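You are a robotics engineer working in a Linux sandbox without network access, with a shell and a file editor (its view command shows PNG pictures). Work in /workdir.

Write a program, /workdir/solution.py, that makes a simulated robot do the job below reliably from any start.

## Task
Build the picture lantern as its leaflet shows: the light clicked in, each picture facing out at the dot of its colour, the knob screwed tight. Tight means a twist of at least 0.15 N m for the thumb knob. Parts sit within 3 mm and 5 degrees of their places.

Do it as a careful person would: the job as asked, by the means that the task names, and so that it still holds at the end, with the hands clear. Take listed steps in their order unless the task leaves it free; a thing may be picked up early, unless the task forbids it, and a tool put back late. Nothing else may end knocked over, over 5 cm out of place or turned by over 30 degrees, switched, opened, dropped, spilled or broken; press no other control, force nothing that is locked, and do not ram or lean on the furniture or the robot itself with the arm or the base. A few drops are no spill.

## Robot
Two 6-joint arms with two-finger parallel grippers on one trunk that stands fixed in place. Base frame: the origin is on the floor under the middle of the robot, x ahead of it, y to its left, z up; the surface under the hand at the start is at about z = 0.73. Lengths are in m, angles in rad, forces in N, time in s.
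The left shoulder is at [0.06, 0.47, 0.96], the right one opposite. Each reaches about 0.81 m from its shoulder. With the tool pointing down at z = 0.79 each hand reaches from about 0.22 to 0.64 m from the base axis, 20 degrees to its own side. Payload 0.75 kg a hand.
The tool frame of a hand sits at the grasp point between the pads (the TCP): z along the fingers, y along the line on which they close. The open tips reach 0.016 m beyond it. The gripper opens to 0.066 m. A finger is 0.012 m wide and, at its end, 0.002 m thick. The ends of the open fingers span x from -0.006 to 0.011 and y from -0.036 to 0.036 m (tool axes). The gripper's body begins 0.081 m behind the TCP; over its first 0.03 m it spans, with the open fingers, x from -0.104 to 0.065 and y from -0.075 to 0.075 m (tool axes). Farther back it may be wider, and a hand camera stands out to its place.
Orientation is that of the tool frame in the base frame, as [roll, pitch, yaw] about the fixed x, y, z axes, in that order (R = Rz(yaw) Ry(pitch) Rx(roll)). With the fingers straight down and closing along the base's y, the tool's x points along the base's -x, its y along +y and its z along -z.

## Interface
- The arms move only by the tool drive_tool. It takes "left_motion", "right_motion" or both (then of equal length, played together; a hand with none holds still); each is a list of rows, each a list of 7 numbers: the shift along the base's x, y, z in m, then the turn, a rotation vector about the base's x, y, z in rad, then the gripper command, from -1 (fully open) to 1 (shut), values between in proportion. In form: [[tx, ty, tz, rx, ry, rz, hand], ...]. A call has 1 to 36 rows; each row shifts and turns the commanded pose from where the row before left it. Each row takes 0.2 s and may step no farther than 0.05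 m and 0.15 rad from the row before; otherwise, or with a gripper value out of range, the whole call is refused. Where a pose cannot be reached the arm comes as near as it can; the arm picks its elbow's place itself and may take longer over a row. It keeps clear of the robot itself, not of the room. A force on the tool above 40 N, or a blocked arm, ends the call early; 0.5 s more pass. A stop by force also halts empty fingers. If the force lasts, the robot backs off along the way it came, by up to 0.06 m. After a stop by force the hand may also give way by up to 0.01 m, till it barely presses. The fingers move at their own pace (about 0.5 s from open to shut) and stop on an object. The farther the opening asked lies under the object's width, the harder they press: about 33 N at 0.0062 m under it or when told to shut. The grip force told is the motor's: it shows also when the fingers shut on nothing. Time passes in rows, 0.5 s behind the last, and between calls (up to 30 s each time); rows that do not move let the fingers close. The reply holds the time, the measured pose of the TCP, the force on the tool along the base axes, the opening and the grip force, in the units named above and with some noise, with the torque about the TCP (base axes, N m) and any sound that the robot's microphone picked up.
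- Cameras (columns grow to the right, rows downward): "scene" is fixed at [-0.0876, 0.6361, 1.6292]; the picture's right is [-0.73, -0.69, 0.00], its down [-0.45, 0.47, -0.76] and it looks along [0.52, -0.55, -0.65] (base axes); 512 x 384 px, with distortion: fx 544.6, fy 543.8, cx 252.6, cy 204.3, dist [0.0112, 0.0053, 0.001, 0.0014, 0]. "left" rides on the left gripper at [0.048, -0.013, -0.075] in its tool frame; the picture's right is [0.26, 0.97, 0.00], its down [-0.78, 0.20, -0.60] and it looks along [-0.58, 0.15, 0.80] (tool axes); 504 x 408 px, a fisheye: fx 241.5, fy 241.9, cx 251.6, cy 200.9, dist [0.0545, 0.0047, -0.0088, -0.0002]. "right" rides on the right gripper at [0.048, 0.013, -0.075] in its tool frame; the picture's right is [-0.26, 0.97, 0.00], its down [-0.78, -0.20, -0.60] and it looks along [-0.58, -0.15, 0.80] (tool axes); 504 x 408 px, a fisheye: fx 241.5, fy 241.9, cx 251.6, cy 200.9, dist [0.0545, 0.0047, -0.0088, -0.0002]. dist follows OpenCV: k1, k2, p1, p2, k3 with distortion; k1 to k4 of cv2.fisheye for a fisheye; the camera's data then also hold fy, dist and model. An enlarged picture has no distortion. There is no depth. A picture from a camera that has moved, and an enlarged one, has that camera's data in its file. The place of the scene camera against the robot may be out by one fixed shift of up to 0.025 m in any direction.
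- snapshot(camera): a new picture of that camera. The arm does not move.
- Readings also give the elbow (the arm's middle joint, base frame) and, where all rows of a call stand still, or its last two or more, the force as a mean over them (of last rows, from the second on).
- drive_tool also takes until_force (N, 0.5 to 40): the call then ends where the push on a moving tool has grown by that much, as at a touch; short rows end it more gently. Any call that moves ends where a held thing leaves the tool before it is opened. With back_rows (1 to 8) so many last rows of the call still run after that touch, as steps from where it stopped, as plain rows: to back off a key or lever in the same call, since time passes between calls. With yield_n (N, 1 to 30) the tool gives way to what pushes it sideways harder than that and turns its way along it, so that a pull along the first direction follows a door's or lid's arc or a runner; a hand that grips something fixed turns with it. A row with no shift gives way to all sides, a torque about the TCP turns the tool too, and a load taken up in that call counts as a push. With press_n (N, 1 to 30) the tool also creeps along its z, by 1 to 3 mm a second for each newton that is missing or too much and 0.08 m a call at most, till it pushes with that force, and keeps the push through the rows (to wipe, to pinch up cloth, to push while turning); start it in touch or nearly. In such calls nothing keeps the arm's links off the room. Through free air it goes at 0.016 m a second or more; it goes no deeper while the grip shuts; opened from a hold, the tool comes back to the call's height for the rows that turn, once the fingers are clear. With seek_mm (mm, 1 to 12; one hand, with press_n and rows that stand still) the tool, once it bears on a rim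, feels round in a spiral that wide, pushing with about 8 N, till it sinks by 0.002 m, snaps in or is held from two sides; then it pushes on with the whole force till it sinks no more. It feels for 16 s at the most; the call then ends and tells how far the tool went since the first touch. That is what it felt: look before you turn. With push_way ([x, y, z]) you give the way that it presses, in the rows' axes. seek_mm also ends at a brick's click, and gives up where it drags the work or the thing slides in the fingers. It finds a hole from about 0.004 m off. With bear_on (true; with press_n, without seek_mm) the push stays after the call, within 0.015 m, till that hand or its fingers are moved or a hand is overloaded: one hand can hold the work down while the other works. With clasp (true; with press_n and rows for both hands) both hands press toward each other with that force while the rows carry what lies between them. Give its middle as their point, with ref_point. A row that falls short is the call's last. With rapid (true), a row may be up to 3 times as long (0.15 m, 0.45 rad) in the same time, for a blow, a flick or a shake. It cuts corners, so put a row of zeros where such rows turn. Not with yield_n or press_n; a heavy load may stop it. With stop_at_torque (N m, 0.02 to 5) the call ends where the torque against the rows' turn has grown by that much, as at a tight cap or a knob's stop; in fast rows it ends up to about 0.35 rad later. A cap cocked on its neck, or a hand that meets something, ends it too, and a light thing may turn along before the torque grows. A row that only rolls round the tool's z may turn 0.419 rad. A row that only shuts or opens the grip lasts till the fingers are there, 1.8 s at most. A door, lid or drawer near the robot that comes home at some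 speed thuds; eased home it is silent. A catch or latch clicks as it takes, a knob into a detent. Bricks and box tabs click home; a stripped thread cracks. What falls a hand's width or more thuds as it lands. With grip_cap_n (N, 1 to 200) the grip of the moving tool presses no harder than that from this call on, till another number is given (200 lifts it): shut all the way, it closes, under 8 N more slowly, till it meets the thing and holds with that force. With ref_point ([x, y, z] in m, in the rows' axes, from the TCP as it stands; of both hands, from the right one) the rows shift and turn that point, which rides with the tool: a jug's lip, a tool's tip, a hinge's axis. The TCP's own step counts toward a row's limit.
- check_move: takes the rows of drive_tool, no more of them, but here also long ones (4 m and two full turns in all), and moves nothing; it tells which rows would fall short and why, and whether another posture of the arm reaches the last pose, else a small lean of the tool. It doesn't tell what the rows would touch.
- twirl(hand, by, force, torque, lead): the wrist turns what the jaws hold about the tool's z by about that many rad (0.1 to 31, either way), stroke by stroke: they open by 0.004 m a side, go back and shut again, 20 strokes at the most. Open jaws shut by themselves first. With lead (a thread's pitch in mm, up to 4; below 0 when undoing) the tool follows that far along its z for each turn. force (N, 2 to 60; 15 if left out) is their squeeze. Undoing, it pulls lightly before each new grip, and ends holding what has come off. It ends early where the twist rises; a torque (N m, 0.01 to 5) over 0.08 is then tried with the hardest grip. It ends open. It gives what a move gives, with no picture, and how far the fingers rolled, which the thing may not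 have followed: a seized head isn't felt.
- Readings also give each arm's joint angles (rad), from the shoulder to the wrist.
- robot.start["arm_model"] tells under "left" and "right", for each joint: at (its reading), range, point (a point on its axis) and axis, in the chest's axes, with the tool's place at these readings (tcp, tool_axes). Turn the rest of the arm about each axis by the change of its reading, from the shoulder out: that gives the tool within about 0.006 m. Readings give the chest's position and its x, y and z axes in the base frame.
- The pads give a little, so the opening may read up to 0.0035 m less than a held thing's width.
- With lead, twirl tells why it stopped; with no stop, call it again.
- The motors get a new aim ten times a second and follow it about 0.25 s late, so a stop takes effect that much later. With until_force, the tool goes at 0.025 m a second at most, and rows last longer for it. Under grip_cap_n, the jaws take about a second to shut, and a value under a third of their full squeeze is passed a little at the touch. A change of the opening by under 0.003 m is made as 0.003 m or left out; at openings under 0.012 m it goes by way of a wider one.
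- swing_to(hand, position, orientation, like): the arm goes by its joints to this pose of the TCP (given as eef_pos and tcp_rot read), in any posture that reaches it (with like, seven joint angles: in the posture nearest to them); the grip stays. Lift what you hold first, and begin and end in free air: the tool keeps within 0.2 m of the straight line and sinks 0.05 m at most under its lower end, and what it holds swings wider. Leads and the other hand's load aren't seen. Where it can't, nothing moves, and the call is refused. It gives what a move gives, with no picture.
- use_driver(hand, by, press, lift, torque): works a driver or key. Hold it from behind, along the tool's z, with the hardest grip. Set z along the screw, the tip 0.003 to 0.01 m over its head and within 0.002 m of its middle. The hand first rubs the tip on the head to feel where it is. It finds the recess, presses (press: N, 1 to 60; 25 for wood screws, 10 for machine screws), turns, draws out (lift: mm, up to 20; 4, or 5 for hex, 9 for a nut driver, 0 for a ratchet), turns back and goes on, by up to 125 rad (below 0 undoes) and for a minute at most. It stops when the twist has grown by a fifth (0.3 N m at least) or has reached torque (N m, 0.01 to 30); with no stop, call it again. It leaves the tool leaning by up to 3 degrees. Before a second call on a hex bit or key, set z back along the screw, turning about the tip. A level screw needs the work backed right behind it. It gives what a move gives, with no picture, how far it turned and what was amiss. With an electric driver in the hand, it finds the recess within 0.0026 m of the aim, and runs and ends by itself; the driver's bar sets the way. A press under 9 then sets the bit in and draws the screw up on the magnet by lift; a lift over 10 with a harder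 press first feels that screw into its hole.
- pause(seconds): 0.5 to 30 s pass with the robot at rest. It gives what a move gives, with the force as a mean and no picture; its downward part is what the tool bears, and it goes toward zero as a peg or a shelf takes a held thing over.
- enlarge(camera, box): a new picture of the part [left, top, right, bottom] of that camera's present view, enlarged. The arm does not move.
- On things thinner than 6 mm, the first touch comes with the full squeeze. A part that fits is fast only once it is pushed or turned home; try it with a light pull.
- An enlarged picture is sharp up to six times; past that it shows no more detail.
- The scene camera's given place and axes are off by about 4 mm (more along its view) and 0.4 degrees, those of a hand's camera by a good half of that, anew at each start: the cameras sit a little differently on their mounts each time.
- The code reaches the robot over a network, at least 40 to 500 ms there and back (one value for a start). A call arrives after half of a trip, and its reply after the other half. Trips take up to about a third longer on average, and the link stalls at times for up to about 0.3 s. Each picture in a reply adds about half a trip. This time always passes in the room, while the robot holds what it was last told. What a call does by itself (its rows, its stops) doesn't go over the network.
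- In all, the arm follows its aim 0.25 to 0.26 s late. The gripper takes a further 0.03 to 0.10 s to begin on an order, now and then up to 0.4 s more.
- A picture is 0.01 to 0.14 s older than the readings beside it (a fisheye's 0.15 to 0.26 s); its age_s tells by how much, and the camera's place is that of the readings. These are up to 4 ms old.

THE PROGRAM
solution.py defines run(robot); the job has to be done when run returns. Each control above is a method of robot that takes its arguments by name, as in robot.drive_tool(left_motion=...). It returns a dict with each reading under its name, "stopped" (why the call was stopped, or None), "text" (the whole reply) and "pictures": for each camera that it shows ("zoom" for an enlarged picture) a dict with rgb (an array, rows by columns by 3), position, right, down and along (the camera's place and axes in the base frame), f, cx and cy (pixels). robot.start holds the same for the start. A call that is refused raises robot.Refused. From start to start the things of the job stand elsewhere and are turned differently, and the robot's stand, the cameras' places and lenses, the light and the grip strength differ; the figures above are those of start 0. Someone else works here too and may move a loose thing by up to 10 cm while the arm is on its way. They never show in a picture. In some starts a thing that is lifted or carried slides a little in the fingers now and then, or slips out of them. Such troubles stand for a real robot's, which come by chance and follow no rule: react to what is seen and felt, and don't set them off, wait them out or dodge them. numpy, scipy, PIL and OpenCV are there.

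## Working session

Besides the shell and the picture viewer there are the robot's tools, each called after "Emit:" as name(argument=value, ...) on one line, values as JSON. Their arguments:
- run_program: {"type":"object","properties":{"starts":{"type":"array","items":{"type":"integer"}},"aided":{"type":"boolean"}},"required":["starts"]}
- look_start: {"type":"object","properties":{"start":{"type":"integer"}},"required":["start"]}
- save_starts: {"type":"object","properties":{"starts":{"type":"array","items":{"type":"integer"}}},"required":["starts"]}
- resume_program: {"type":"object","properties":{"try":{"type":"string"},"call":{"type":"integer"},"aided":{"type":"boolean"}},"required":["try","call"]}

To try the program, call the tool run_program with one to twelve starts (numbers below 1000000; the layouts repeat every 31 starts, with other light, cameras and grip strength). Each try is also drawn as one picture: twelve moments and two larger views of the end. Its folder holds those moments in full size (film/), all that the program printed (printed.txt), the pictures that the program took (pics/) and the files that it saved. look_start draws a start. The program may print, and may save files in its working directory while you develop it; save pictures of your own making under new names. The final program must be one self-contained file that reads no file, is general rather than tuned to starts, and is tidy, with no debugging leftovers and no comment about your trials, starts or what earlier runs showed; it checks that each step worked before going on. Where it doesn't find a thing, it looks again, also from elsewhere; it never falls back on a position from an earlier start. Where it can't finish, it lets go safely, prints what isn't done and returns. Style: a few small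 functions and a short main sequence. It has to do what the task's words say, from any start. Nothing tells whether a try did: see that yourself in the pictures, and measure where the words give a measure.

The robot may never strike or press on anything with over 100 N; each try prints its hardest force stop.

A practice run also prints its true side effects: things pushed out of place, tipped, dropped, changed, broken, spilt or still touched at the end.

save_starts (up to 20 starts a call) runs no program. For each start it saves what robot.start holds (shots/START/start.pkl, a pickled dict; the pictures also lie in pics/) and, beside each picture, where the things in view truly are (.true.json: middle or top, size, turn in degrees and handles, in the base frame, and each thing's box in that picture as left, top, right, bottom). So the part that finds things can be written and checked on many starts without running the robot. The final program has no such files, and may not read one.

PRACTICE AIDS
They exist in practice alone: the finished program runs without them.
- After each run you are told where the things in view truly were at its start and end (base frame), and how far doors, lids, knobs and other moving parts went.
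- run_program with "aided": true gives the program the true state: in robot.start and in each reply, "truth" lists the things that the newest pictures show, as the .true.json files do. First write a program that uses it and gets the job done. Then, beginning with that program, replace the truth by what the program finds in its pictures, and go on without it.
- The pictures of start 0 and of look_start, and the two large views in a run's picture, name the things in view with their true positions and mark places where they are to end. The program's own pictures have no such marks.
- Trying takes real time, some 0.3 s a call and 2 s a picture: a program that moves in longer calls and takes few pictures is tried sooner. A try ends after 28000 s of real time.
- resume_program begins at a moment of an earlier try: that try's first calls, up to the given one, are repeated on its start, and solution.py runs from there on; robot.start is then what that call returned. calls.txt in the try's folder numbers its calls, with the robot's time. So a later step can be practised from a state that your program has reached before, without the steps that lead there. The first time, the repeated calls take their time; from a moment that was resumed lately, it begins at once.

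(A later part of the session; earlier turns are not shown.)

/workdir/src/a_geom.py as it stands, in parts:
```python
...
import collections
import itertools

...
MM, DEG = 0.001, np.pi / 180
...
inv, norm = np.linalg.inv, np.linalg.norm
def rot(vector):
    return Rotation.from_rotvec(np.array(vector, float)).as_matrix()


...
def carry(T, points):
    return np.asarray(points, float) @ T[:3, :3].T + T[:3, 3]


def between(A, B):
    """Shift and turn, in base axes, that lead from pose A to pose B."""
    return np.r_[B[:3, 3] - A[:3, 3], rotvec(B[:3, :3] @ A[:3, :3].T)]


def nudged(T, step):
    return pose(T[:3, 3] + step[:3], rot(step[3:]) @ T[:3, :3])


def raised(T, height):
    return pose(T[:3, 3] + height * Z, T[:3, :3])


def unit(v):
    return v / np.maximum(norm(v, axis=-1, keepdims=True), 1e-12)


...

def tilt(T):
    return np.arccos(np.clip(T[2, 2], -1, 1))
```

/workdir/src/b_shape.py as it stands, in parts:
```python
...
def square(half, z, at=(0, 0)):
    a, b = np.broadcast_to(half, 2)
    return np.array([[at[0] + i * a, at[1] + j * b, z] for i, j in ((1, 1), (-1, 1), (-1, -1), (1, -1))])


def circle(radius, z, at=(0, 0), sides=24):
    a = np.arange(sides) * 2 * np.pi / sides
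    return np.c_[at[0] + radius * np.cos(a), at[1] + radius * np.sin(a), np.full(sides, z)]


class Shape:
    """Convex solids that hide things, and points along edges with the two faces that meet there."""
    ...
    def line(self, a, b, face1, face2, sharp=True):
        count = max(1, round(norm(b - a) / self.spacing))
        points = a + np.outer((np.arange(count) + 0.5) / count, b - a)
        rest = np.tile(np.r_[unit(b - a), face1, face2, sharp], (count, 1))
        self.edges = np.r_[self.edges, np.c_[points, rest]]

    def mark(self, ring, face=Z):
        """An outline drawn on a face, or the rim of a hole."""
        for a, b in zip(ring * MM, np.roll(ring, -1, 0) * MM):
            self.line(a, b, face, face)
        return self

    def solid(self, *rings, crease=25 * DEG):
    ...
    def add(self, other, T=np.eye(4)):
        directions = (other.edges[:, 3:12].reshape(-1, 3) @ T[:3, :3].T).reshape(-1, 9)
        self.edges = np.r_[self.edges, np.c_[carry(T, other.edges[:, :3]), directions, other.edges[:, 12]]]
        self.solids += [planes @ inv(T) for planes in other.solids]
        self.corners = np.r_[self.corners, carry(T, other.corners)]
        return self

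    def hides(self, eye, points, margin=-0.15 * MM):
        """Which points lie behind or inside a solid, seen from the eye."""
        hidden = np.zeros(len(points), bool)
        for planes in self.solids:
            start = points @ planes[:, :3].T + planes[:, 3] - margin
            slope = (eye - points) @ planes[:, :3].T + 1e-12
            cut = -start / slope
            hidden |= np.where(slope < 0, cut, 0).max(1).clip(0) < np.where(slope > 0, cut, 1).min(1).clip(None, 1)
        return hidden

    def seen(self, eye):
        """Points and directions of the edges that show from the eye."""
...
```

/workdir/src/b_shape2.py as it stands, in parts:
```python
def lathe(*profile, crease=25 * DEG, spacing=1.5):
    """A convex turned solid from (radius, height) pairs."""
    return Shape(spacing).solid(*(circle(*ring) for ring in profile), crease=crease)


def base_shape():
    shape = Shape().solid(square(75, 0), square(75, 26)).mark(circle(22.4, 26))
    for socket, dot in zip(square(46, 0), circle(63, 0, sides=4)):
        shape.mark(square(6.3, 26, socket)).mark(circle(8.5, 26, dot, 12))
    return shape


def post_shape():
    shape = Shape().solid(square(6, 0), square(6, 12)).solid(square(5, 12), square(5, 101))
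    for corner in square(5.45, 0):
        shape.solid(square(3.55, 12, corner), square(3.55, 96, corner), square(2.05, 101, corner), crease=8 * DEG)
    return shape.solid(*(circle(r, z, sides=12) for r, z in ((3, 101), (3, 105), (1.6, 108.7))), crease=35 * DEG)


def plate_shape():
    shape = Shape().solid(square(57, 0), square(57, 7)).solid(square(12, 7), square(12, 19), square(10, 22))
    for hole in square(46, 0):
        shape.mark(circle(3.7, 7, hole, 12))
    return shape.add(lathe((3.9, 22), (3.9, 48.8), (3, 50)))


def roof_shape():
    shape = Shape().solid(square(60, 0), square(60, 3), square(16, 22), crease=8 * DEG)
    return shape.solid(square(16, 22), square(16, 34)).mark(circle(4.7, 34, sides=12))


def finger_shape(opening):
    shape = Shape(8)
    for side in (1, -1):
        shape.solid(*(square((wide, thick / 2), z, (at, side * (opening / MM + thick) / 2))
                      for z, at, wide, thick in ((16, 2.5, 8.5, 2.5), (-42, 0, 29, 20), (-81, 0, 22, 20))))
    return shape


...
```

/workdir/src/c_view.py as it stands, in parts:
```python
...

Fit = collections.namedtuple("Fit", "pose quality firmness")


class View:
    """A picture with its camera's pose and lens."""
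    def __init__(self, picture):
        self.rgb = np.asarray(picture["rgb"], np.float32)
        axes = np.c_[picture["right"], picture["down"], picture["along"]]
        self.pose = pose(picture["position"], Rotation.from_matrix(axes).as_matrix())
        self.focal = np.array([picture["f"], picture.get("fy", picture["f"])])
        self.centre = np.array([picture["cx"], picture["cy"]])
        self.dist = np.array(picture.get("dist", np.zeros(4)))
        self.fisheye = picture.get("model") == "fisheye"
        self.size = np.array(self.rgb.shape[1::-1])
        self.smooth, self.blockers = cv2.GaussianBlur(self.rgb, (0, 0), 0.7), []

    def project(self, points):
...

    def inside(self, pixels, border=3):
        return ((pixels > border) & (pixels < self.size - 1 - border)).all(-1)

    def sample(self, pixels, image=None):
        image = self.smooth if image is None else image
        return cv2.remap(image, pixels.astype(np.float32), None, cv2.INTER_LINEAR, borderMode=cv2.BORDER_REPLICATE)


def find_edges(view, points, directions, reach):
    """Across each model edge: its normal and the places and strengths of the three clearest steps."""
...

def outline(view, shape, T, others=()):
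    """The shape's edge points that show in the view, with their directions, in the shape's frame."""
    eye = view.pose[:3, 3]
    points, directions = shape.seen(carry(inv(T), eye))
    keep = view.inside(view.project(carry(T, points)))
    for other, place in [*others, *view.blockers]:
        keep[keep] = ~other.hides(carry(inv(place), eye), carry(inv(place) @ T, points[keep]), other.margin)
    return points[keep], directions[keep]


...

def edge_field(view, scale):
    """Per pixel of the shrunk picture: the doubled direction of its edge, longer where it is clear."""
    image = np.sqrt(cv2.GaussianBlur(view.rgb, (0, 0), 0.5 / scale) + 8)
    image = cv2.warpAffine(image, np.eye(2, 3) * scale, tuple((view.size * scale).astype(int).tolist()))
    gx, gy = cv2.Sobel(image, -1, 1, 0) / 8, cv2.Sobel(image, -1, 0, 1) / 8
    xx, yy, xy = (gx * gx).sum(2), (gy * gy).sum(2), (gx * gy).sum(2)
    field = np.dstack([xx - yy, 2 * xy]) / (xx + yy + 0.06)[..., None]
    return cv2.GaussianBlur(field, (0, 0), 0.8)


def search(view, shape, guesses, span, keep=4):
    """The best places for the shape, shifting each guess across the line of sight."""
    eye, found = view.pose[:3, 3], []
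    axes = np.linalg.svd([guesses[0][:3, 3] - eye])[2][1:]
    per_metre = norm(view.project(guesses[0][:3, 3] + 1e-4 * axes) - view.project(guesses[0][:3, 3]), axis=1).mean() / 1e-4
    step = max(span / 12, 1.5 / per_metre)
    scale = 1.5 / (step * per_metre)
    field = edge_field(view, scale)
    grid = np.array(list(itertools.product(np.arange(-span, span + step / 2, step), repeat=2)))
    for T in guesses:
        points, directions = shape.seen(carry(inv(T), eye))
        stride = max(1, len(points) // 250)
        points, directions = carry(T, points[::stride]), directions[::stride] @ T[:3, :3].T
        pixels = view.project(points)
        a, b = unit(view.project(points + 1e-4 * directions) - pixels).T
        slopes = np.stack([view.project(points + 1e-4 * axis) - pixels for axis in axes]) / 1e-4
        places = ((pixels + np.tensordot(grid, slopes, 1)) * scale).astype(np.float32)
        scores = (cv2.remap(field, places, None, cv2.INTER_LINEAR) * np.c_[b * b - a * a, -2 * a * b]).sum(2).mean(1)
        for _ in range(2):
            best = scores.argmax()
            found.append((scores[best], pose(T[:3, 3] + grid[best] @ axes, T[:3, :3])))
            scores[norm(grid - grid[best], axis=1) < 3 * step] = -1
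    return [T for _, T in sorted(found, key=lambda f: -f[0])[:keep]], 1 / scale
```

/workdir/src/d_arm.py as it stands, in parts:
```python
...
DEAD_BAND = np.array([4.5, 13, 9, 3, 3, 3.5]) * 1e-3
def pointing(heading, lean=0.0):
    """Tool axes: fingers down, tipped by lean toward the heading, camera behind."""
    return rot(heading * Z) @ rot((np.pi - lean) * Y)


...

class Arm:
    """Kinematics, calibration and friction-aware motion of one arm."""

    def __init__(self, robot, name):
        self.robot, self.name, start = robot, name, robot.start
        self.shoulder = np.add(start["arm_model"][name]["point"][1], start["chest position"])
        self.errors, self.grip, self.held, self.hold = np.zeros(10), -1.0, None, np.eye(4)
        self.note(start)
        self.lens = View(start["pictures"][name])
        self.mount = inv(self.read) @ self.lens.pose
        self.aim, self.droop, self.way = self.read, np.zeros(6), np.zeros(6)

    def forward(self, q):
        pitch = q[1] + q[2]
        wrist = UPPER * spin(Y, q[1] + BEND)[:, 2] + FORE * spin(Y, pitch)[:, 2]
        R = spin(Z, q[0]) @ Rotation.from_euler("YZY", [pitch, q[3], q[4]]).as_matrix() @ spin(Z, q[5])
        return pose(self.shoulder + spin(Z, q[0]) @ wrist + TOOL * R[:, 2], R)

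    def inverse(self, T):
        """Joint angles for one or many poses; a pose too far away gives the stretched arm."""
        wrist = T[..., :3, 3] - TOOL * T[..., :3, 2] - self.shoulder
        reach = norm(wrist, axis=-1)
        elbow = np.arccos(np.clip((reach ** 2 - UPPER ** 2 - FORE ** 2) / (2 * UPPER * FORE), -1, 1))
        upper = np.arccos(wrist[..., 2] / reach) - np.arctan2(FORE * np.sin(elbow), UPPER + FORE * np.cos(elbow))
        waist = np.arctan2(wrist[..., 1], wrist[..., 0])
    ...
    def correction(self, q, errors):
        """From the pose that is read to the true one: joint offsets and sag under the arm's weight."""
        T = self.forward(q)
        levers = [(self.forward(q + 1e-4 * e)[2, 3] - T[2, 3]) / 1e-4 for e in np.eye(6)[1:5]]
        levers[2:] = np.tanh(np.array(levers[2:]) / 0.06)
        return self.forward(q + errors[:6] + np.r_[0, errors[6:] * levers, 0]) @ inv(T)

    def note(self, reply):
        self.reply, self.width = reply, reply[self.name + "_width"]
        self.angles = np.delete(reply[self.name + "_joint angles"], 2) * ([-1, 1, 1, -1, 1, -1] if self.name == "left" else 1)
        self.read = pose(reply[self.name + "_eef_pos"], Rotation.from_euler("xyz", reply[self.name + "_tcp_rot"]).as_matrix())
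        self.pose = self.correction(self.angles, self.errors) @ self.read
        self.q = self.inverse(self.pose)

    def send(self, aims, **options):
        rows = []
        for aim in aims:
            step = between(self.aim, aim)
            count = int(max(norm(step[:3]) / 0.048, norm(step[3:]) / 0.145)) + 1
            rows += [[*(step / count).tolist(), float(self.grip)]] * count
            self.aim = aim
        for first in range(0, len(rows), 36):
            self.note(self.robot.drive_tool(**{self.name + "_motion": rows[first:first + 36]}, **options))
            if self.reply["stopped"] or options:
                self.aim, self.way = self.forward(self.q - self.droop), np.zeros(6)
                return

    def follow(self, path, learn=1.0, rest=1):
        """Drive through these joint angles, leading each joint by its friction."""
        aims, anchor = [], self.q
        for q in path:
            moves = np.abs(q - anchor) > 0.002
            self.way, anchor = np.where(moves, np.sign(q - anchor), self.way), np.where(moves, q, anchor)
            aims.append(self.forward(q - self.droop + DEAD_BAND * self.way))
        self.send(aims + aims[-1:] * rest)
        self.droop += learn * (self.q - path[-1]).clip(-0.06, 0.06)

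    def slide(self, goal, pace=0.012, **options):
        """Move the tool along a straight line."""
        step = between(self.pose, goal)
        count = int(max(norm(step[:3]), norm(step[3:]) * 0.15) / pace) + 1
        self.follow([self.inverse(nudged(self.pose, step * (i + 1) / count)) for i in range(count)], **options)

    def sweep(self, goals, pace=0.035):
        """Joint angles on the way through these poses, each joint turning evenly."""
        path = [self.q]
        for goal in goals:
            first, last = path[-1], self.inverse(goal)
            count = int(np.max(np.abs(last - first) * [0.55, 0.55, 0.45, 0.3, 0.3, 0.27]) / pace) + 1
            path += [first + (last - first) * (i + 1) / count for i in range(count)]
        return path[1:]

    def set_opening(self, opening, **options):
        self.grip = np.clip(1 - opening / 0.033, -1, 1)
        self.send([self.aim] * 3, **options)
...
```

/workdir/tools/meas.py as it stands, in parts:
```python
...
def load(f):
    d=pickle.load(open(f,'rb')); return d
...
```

```bash
cd /workdir
python - <<'E'
s=open('/workdir/src/b_shape.py').read()
s=s.replace('''    def hides(self, eye, points, margin=-0.15 * MM):
        """Which points lie behind or inside a solid, seen from the eye."""
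        hidden = np.zeros(len(points), bool)
        for planes in self.solids:
            start = points @ planes[:, :3].T + planes[:, 3] - margin
''','''    @functools.cached_property
    def points(self):
        return np.r_[self.corners, self.edges[::len(self.edges) // 250 + 1, :3]]

    @functools.cached_property
    def middle(self):
        return (self.corners.min(0) + self.corners.max(0)) / 2

    @functools.cached_property
    def radius(self):
        return norm(self.corners - self.middle, axis=1).max()

    def distance(self, points):
        return min((points @ planes[:, :3].T + planes[:, 3]).max(1).min() for planes in self.solids)

    def hides(self, eye, points):
        """Which points lie behind or inside a solid, seen from the eye."""
        hidden = np.zeros(len(points), bool)
        for planes in self.solids:
            start = points @ planes[:, :3].T + planes[:, 3] - self.margin
''')
open('/workdir/src/b_shape.py','w').write(s)
s=open('/workdir/src/a_geom.py').read().replace('import itertools','import functools\nimport itertools')
s=s.replace('''def tilt(T):
    return np.arccos(np.clip(T[2, 2], -1, 1))
''','''def tilt(T):
    return np.arccos(np.clip(T[..., 2, 2], -1, 1))
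''').replace('''def raised(T, height):
    return pose(T[:3, 3] + height * Z, T[:3, :3])
''','''def raised(T, height):
    return pose(height * Z) @ T


def backed(T, length):
    return T @ pose(-length * Z)
''')
open('/workdir/src/a_geom.py','w').write(s)
s=open('/workdir/src/b_shape2.py').read()
a=s.index('def finger_shape'); 
s=s[:a]+'''def pad_shape(opening):
    """The outlines of the two finger pads, in the tool frame."""
    shape = Shape(1.5)
    for side in (1, -1):
        tip1, tip2, heel1, heel2, apex, slot1, slot2 = (
            np.array([x, side * (opening / MM / 2 + 0.4 - z * 0.052), z]) * MM for x, z in
            ((9.5, 16), (-0.6, 16), (26.6, -42), (-15, -42), (4.2, -4.7), (13.1, -42), (-6, -42)))
        for a, b in ((tip1, tip2), (tip1, heel1), (tip2, heel2), (apex, slot1), (apex, slot2)):
            shape.line(a, b, -side * Y, -side * Y)
    return shape


@functools.cache
def hand_shape(opening_mm, fingers_only=False):
    """Fingers, rail, wrist and cameras, in the tool frame."""
    shape = Shape(7, margin=1.0)
    for side in (1, -1):
        shape.solid(*(square((wide, thick / 2), z, (at, side * (opening_mm + thick) / 2))
                      for z, at, wide, thick in ((16, 3.5, 6.5, 2.5), (-42, 6, 22, 21), (-81, 6, 22, 21))))
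    if not fingers_only:
        shape.solid(square((25, 75), -81), square((25, 75), -115)).solid(square((32, 36), -115), square((32, 36), -230))
        shape.solid(square((17, 24), -68, (48, 0)), square((17, 24), -108, (48, 0)))
        shape.solid(square((15, 30), -108, (-92, 0)), square((45, 30), -162, (-75, 0)))
    return shape


def box(low, high):
    low, high = np.array(low), np.array(high)
    return Shape(10).solid(*(square((high - low)[:2] / 2, z, (high + low)[:2] / 2) for z in (low[2], high[2])))


SHAPES = {
    "base": base_shape(), "post": post_shape(), "plate": plate_shape(), "roof": roof_shape(),
    "light": lathe((22, 0), (22, 24)).add(lathe((16, 24), (16, 31), (14.5, 33), crease=60 * DEG)),
    "globe": lathe((19.5, 0), (19.5, 32.5), (16, 40), (7, 43), crease=60 * DEG).mark(circle(16.6, 0), -Z),
    "knob": lathe((13.8, 0), (13.8, 13), (10.6, 17), (5.5, 19), crease=60 * DEG).mark(circle(4, 0, sides=12), -Z),
    "panel": Shape().solid(square((1.5, 40.5), 0), square((1.5, 40.5), 88)),
    "rack": Shape(5).solid(square((110, 125), 0), square((110, 125), 17)),
    "tray": Shape(5).solid(square((110, 145), 0), square((110, 145), 17)),
}


class Thing:
    """A shape with a pose, either in the room or on whatever carries it."""

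    def __init__(self, kind, T=np.eye(4), carrier=None, shape=None):
        self.kind, self.shape, self.local, self.carrier = kind, shape or SHAPES[kind], T, carrier

    @property
    def pose(self):
        return self.local if self.carrier is None else self.carrier.pose @ self.local

    @pose.setter
    def pose(self, T):
        self.local = T if self.carrier is None else inv(self.carrier.pose) @ T

    @property
    def middle(self):
        return carry(self.pose, self.shape.middle)

    @property
    def corners(self):
        return carry(self.pose, self.shape.corners)

    def attach(self, carrier):
        T, self.carrier = self.pose, carrier
        self.pose = T

    def hides(self, eye, points):
        back = inv(self.pose)
        return self.shape.hides(carry(back, eye), carry(back, points))

    def gap(self, shape, T):
        """About how far another shape at pose T stays from this thing."""
        M = inv(self.pose) @ T
        rough = self.shape.distance(carry(M, [shape.middle])) - shape.radius
        if rough > 0.03:
            return rough
        return min(self.shape.distance(carry(M, shape.points)), shape.distance(carry(inv(M), self.shape.points)))
'''
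open('/workdir/src/b_shape2.py','w').write(s)
s=open('/workdir/src/c_view.py').read()
s=s.replace('''Fit = collections.namedtuple("Fit", "pose quality firmness")


''','').replace('''self.smooth, self.blockers = cv2.GaussianBlur(self.rgb, (0, 0), 0.7), []''','''self.smooth, self.blockers, self.carrier = cv2.GaussianBlur(self.rgb, (0, 0), 0.7), [], None''')
s=s.replace('''    def inside(self''','''    def scale(self, point):
        """Pixels per metre at this point."""
        return norm(self.project(point + 1e-4 * np.eye(3)) - self.project(point)) / 1e-4 / np.sqrt(2)

    def shows(self, points, others=()):
        """Which points are in the picture and not hidden by the fingers or other things."""
        eye, shown = self.pose[:3, 3], self.inside(self.project(points))
        sight = unit(points - eye)
        for other in (*self.blockers, *others):
            near = shown & (norm(np.cross(sight, other.middle - eye), axis=1) < other.shape.radius)
            if near.any():
                shown[near] = ~other.hides(eye, points[near])
        return shown

    def inside(self''')
a=s.index('def outline('); b=s.index('def edge_field')
s=s[:a]+'''def outline(view, thing, others):
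    """The thing's edge points that show in the view, with their directions, in its own frame."""
    points, directions = thing.shape.seen(carry(inv(thing.pose), view.pose[:3, 3]))
    shown = view.shows(carry(thing.pose, points), [other for other in others if other is not thing])
    return points[shown], directions[shown]


def edge_terms(view, world, edges, scale):
    """Per model point: the pixels to its edge, their change per metre, a weight, and how well it hits."""
    across, places, strengths = edges
    pixels = view.project(world)
    gaps = places - (pixels * across).sum(1, keepdims=True)
    weights = strengths / (strengths + 0.3) / (1 + (gaps / scale) ** 2)
    pick = np.arange(len(gaps)), weights.argmax(1)
    slopes = ((view.project(world + 1e-5 * np.eye(3)[:, None]) - pixels) * across).sum(2).T / 1e-5
    hits = np.minimum(strengths[pick] / 0.2, 1) / (1 + (gaps[pick] / 1.5) ** 4)
    return gaps[pick], slopes, weights[pick] / max(scale, 1.0) / 2, hits


def fit(views, things, doubts, reaches=(12, 6, 3, 2), others=()):
    """Move the bodies named in doubts (things or cameras) till the things' edges lie on those in the pictures.

    Sets each thing's quality, the share of its edges that were found, and returns the fit's firmness.
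    """
    bodies, spreads = list(doubts), np.concatenate([np.repeat(d, 6 // len(d)) for d in doubts.values()])
    moved = np.zeros((len(bodies), 6))
    for reach in reaches:
        found = []
        for view, thing in itertools.product(views, things):
            points, directions = outline(view, thing, others)
            if len(points) > 5:
                edges = find_edges(view, carry(thing.pose, points), directions @ thing.pose[:3, :3].T, reach)
                found.append((view, thing, points, edges))
        for scale in reach * np.array([1, 0.7, 0.5, 0.4]):
            A, b, hits = [np.diag(1 / spreads)], [-moved.ravel() / spreads], {thing: [0.0] * 5 for thing in things}
            for view, thing, points, edges in found:
                world = carry(thing.pose, points)
                gaps, slopes, weights, hit = edge_terms(view, world, edges, scale)
                signs = [(body is thing or body is thing.carrier) - (body is view) for body in bodies]
                rows = [sign * np.c_[slopes, np.cross(world - body.pose[:3, 3], slopes)] for sign, body in zip(signs, bodies)]
                A.append(np.hstack(rows) * weights[:, None])
                b.append(gaps * weights)
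                hits[thing] += hit.tolist()
            A, b = np.concatenate(A), np.concatenate(b)
            steps = np.linalg.solve(A.T @ A, A.T @ b).reshape(-1, 6)
            moved += steps
            for body, step in zip(bodies, steps):
                body.pose = nudged(body.pose, step)
    for thing in things:
        thing.quality = np.mean(hits[thing])
    return np.linalg.cholesky(A.T @ A).T


'''+s[b:]
a=s.index('def search(')
s=s[:a]+'''def search(view, shape, guesses, span, keep, others=()):
    """The best places for the shape, shifting each guess across the line of sight."""
    eye, middle, found = view.pose[:3, 3], carry(guesses[0], shape.middle), []
    axes = np.linalg.svd([middle - eye])[2][1:]
    step = max(min(span / 12, shape.radius / 12), 1.5 / view.scale(middle))
    scale = 1.5 / (step * view.scale(middle))
    field = edge_field(view, scale)
    grid = np.array(list(itertools.product(np.arange(-span, span + step / 2, step), repeat=2)))
    for T in guesses:
        points, directions = outline(view, Thing("guess", T, shape=shape), others)
        if len(points) < 10:
            continue
        stride = len(points) // 200 + 1
        points, directions = carry(T, points[::stride]), directions[::stride] @ T[:3, :3].T
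        pixels = view.project(points)
        a, b = unit(view.project(points + 1e-4 * directions) - pixels).T
        slopes = (view.project(points + 1e-4 * axes[:, None]) - pixels) / 1e-4
        places = ((pixels + np.tensordot(grid, slopes, 1)) * scale).astype(np.float32)
        scores = (cv2.remap(field, places, None, cv2.INTER_LINEAR) * np.c_[b * b - a * a, -2 * a * b]).sum(2).mean(1)
        for _ in range(2):
            best = scores.argmax()
            found.append((scores[best], pose(grid[best] @ axes) @ T))
            scores[norm(grid - grid[best], axis=1) < 3 * step] = -1
    return [T for _, T in sorted(found, key=lambda f: -f[0])[:keep]], 1 / scale


def locate(views, thing, guesses, span, doubt=(0.02, 0.1), others=(), keep=4):
    """Trial copies of the thing, fitted from the most promising places near the guesses."""
    others = [other for other in others if other is not thing]
    places, coarse = search(views[0], thing.shape, guesses, span, keep, others)
    trials = [Thing(thing.kind, T, shape=thing.shape) for T in places]
    for trial in trials:
        trial.firmness = fit(views, [trial], {trial: doubt}, (int(2 * coarse) + 5, 6, 3, 2), others)
    return sorted(trials, key=lambda trial: -trial.quality)
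'''
open('/workdir/src/c_view.py','w').write(s)
s=open('/workdir/src/d_arm.py').read()
a=s.index('class Arm:'); b=s.index('    def forward')
s=s[:a]+'''class Arm:
    """Kinematics, calibration and friction-aware motion of one arm."""

    def __init__(self, robot, name):
        self.robot, self.name, start = robot, name, robot.start
        self.shoulder = np.add(start["arm_model"][name]["point"][1], start["chest position"])
        self.errors, self.grip, self.held = np.zeros(10), -1.0, None
        self.note(start)
        self.lens = View(start["pictures"][name])
        self.mount = self.told_mount = inv(self.read) @ self.lens.pose
        self.aim, self.droop, self.way = self.read, np.zeros(6), np.zeros(6)

    @property
    def hand(self):
        return Thing("hand", self.pose, shape=hand_shape(round(self.width / MM)))

'''+s[b:]
a=s.index('    def send(')
s=s[:a]+'''    def send(self, aims, **options):
        rows = []
        for aim in aims:
            step = between(self.aim, aim)
            count = int(max(norm(step[:3]) / 0.048, norm(step[3:]) / 0.145)) + 1
            rows += [[*(step / count).tolist(), float(self.grip)]] * count
            self.aim = aim
        for first in range(0, len(rows), 36):
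            self.note(self.robot.drive_tool(**{self.name + "_motion": rows[first:first + 36]}, **options))
            if self.reply["stopped"] or "press_n" in options:
                return self.resume()

    def resume(self):
        """After a stop the robot holds the tool where it is."""
        self.aim, self.way = self.forward(self.q - self.droop), np.zeros(6)

    def follow(self, path, learn=True):
        """Drive through these joint angles, leading each joint by its friction."""
        aims, anchor = [], self.q
        for q in path:
            moves = np.abs(q - anchor) > 0.002
            self.way, anchor = np.where(moves, np.sign(q - anchor), self.way), np.where(moves, q, anchor)
            aims.append(self.forward(q - self.droop + DEAD_BAND * self.way))
        self.send(aims + aims[-1:])
        if learn and not self.reply["stopped"]:
            self.droop += (self.q - path[-1]).clip(-0.06, 0.06)

    def nearest(self, goal, point):
        """Joint angles for a pose; sticky joints that barely have to turn rest, and the wrist places the point."""
        change = self.inverse(goal) - self.q
        free = np.abs(change) > [0.003, 0.003, 0.005, 0, 0, 0]
        at = pose(carry(inv(self.pose), point))
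        slopes = np.array([between(self.pose @ at, self.forward(self.q + 1e-5 * e) @ at) for e in np.eye(6)]).T
        slopes *= np.array([1, 1, 0.3, 0.04, 0.04, 0.1])[:, None]
        return self.q + free * change + np.linalg.lstsq(slopes * free, slopes @ (change * ~free), rcond=1e-4)[0]

    def slide(self, goal, pace=0.012, learn=True, point=None):
        """Move the tool along a straight line."""
        step = between(self.pose, goal)
        count = int(max(norm(step[:3]), norm(step[3:]) * 0.15) / pace) + 1
        point = self.pose[:3, 3] if point is None else point
        poses = [nudged(self.pose, step * (i + 1) / count) for i in range(count)]
        self.follow([self.nearest(T, point) if count < 4 else self.inverse(T) for T in poses], learn)

    def settle(self, goal, within=0.0012, point=None):
        """Move to a pose nearby and correct till the point, by default the TCP, is there."""
        at = pose() if point is None else pose(carry(inv(self.pose), point))
        for _ in range(5):
            miss = between(self.pose @ at, goal @ at)
            if norm(miss * [1, 1, 0.6, 0.06, 0.06, 0.06]) < within:
                return
            self.slide(goal, point=(self.pose @ at)[:3, 3])

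    def sweep(self, corners, pace=0.035):
        """Joint angles on the way through these, each joint turning evenly."""
        path = [self.q]
        for last in corners:
            first = path[-1]
            count = int(np.max(np.abs(last - first) * [0.55, 0.55, 0.45, 0.3, 0.3, 0.27]) / pace) + 1
            path += [first + (last - first) * (i + 1) / count for i in range(count)]
        return path[1:]

    def open(self, opening):
        grip = np.clip(1 - opening / 0.033, -1, 1)
        if grip != self.grip:
            self.grip = grip
            self.send([self.aim] * 3)

    def picture(self, points=None):
        """What the hand camera sees, enlarged on these points if they are given."""
        self.lens.pose, frame = self.pose @ self.mount, None
        if points is not None:
            pixels = self.lens.project(points).clip(0, self.lens.size)
            half = max(np.ptp(pixels, axis=0).max() / 2 + 8, 45)
            middle = ((pixels.min(0) + pixels.max(0)) / 2).clip(half, self.lens.size - half)
            frame = np.r_[middle - half, middle + half].astype(int).tolist() if half < 135 else None
        if frame is None:
            view = View(self.robot.snapshot(camera=self.name)["pictures"][self.name])
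        else:
            view = View(self.robot.enlarge(camera=self.name, box=frame)["pictures"]["zoom"])
        view.arm, view.read, view.angles, view.width = self, view.pose @ inv(self.told_mount), self.angles, self.width
        note_picture(self, view)  # DEV
        return self.register(view)

    def register(self, view):
        """Give a view the pose that follows from the calibration."""
        tool = self.correction(view.angles, self.errors) @ view.read
        view.pose, view.blockers = tool @ self.mount, [Thing("fingers", tool, shape=hand_shape(round(view.width / MM), True))]
        return view

    def facing(self, target, distance, heading, lean, roll=0.0):
        """The tool pose from which the camera has the target just clear of the fingertips."""
        sight = unit(np.array([-0.24, -4 * self.mount[1, 3], 1]))
        R = pointing(heading, lean) @ rot(roll * sight)
        return pose(target - R @ (distance * sight + self.mount[:3, 3]), R)
'''
open('/workdir/src/d_arm.py','w').write(s)
E
cat > tools/build.py <<'E'
"""build.py [dev files...] : concatenates src/*.py (+ dev/util.py + dev files) into solution.py; without dev files the '# DEV' lines are stripped"""
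import sys,glob
s=''.join(open(f).read() for f in sorted(glob.glob('/workdir/src/*.py')))
if sys.argv[1:]:
    for f in ['/workdir/dev/util.py']+sys.argv[1:]: s+='\n\n'+open(f).read()
else: s=''.join(l for l in s.splitlines(True) if not l.rstrip().endswith('# DEV'))
open('/workdir/solution.py','w').write(s.rstrip('\n')+'\n')
compile(s,'solution.py','exec')
E
```

```text
(no output)
```

```bash
cd /workdir; cat >> tools/meas.py <<'E'
def note_picture(*a): pass
def LV(f):
    d=load(f); v=View.__new__(View); v.__dict__.update(d)
    v.rgb=(cv2.imdecode(d['png'],1)[...,::-1] if 'png' in d else d['rgb']).astype(np.float32); v.smooth=cv2.GaussianBlur(v.rgb,(0,0),0.7); v.carrier=None
    v.blockers=[Thing('f',d['tool'],shape=hand_shape(round(d['width']*1e3),True))]; return v
def draw(view,things,sc=2,others=(),col=(0,0,255)):
    im=cv2.resize(view.rgb[...,::-1].astype(np.uint8),None,fx=sc,fy=sc,interpolation=cv2.INTER_CUBIC)
    for t in things:
        for u in view.project(carry(t.pose,outline(view,t,others)[0])): cv2.circle(im,tuple(np.round((u+.5)*sc-.5).astype(int)),1 if sc>1.4 else 0,col,-1)
    return im
NAMES={'lantern base':'base','light globe':'globe','ceiling plate':'plate','lantern roof':'roof','light module':'light','thumb knob':'knob','lantern roof board':'tray','lantern wall board':'rack','corner post':'post'}
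E
cat > tmp/c.py <<'E'
exec(open('/workdir/tools/meas.py').read())
import time
acc=collections.defaultdict(list); t0=time.time()
for s in (0,4,5,8,14,17):
    T,st=load(f'runs/008_start{s}/truth.pkl')
    for f in ('right_s0','right_s2','left_s0','left_s2'):
        try: v=LV(f'runs/008_start{s}/{f}.pkl')
        except Exception: continue
        P=np.array([[x,y,.73] for x in np.arange(.24,.42,.02) for y in np.arange(-.45,.45,.02)]); P=P[v.shows(P)]
        grey=np.median(v.sample(v.project(P)[None])[0],0)
        if f[-1]=='0': print(s,f,grey,end=' ')
        for n,k in NAMES.items():
            if n not in T or T[n].get('tilt',0)>20: continue
            t=Thing(k); t.pose=pose(T[n]['centre'],rot((T[n]['yaw']+90*(k in('rack','tray')))*DEG*Z))@pose(-t.shape.middle)
            if v.shows(t.corners).mean()<.7: continue
            tr=locate([v],t,[t.pose],0.03,doubt=(0.02,0.05))
            if not tr or tr[0].quality<.55: continue
            t=tr[0]; p,_=outline(v,t,()); p=carry(t.pose,p*.75+.25*t.shape.middle)
            L=np.log((v.sample(v.project(p)[None])[0]+4)/(grey+4)); F=np.c_[L[:,0]-L[:,1],L[:,1]-L[:,2],L[:,1]]
            acc[k].append(np.r_[np.percentile(F,[20,50,80],axis=0).T.ravel(),t.quality])
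    print()
for k,a in acc.items(): print(k,len(a),'red/yellow/bright 20,50,80 + q\n  min',np.min(a,0),'\n  max',np.max(a,0))
print(time.time()-t0)
E
python tmp/c.py
```

```text
0 right_s0 [156.39 162.99 161.06] Traceback (most recent call last):
  File "/workdir/tmp/c.py", line 10, in <module>
    grey=np.median(v.sample(v.project(P)[None])[0],0)
                   ~~~~~~~~^^^^^^^^^^^^^^^^^^^^
  File "/workdir/src/c_view.py", line 49, in sample
    return cv2.remap(image, pixels.astype(np.float32), None, cv2.INTER_LINEAR, borderMode=cv2.BORDER_REPLICATE)
           ~~~~~~~~~^^^^^^^^^^^^^^^^^^^^^^^^^^^^^^^^^^^^^^^^^^^^^^^^^^^^^^^^^^^^^^^^^^^^^^^^^^^^^^^^^^^^^^^^^^^
cv2.error: OpenCV(4.12.0) /io/opencv/modules/imgproc/src/imgwarp.cpp:1703: error: (-215:Assertion failed) !_map1.empty() in function 'remap'
```

```bash
cd /workdir; cat > tmp/d.py <<'E'
exec(open('/workdir/tools/meas.py').read())
v=LV('runs/008_start0/right_s0.pkl'); print(v.tool, v.width)
P=np.array([[x,y,.73] for x in np.arange(.24,.42,.02) for y in np.arange(-.45,.45,.02)]); print(v.shows(P).mean())
E
python tmp/d.py; sed -i 's/p,_=outline(v,t,()); /p,_=outline(v,t,())\n            if len(p)==0: continue\n            /' tmp/c.py; sed -i "s/^        grey=np.median/        if len(P)<10: continue\n        grey=np.median/" tmp/c.py; python tmp/c.py
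```

```text
[[-1.    0.   -0.    0.33]
 [ 0.    1.   -0.01 -0.12]
 [ 0.   -0.01 -1.    1.  ]
 [ 0.    0.    0.    1.  ]] 0.066
0.8246913580246914
0 right_s0 [156.39 162.99 161.06] 0 left_s0 [154.62 158.08 156.18] 
4 right_s0 [167.58 179.4  184.84] 4 left_s0 [160.87 167.96 173.63] 
5 right_s0 [149.82 162.92 168.34] 5 left_s0 [147.04 152.69 158.25] 
8 right_s0 [127.16 135.31 139.03] 8 left_s0 [153.71 159.61 159.84] 
14 right_s0 [168.26 178.1  180.73] 14 left_s0 [169.12 180.44 180.79] 
17 right_s0 [160.93 163.98 164.27] 17 left_s0 [136.01 142.02 143.96] 
globe 4 red/yellow/bright 20,50,80 + q
  min [0.02 0.04 0.07 0.   0.05 0.16 0.1  0.35 0.42 0.94] 
  max [0.05 0.06 0.07 0.04 0.13 0.17 0.2  0.44 0.45 0.96]
plate 6 red/yellow/bright 20,50,80 + q
  min [0.02 0.02 0.04 0.   0.   0.12 0.19 0.31 0.32 0.87] 
  max [0.05 0.05 0.08 0.01 0.02 0.17 0.34 0.45 0.46 0.9 ]
knob 3 red/yellow/bright 20,50,80 + q
  min [ 0.09  0.16  0.23  0.24  0.49  0.83 -0.43 -0.11  0.1   0.76] 
  max [ 0.15  0.22  0.32  0.38  0.69  0.88 -0.35  0.11  0.36  0.84]
post 6 red/yellow/bright 20,50,80 + q
  min [-1.02 -0.81 -0.63  0.    0.02  0.05 -0.6  -0.47 -0.35  0.8 ] 
  max [-0.89 -0.68 -0.46  0.01  0.03  0.07 -0.55 -0.27 -0.21  0.89]
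tray 5 red/yellow/bright 20,50,80 + q
  min [ 0.03  0.15  0.16  0.01  0.22  0.23 -0.01  0.03  0.1   0.79] 
  max [0.15 0.16 0.17 0.21 0.23 0.24 0.05 0.08 0.35 0.96]
base 1 red/yellow/bright 20,50,80 + q
  min [0.21 0.22 0.26 0.34 0.36 0.4  0.11 0.2  0.22 0.92] 
  max [0.21 0.22 0.26 0.34 0.36 0.4  0.11 0.2  0.22 0.92]
1.1136906147003174
```

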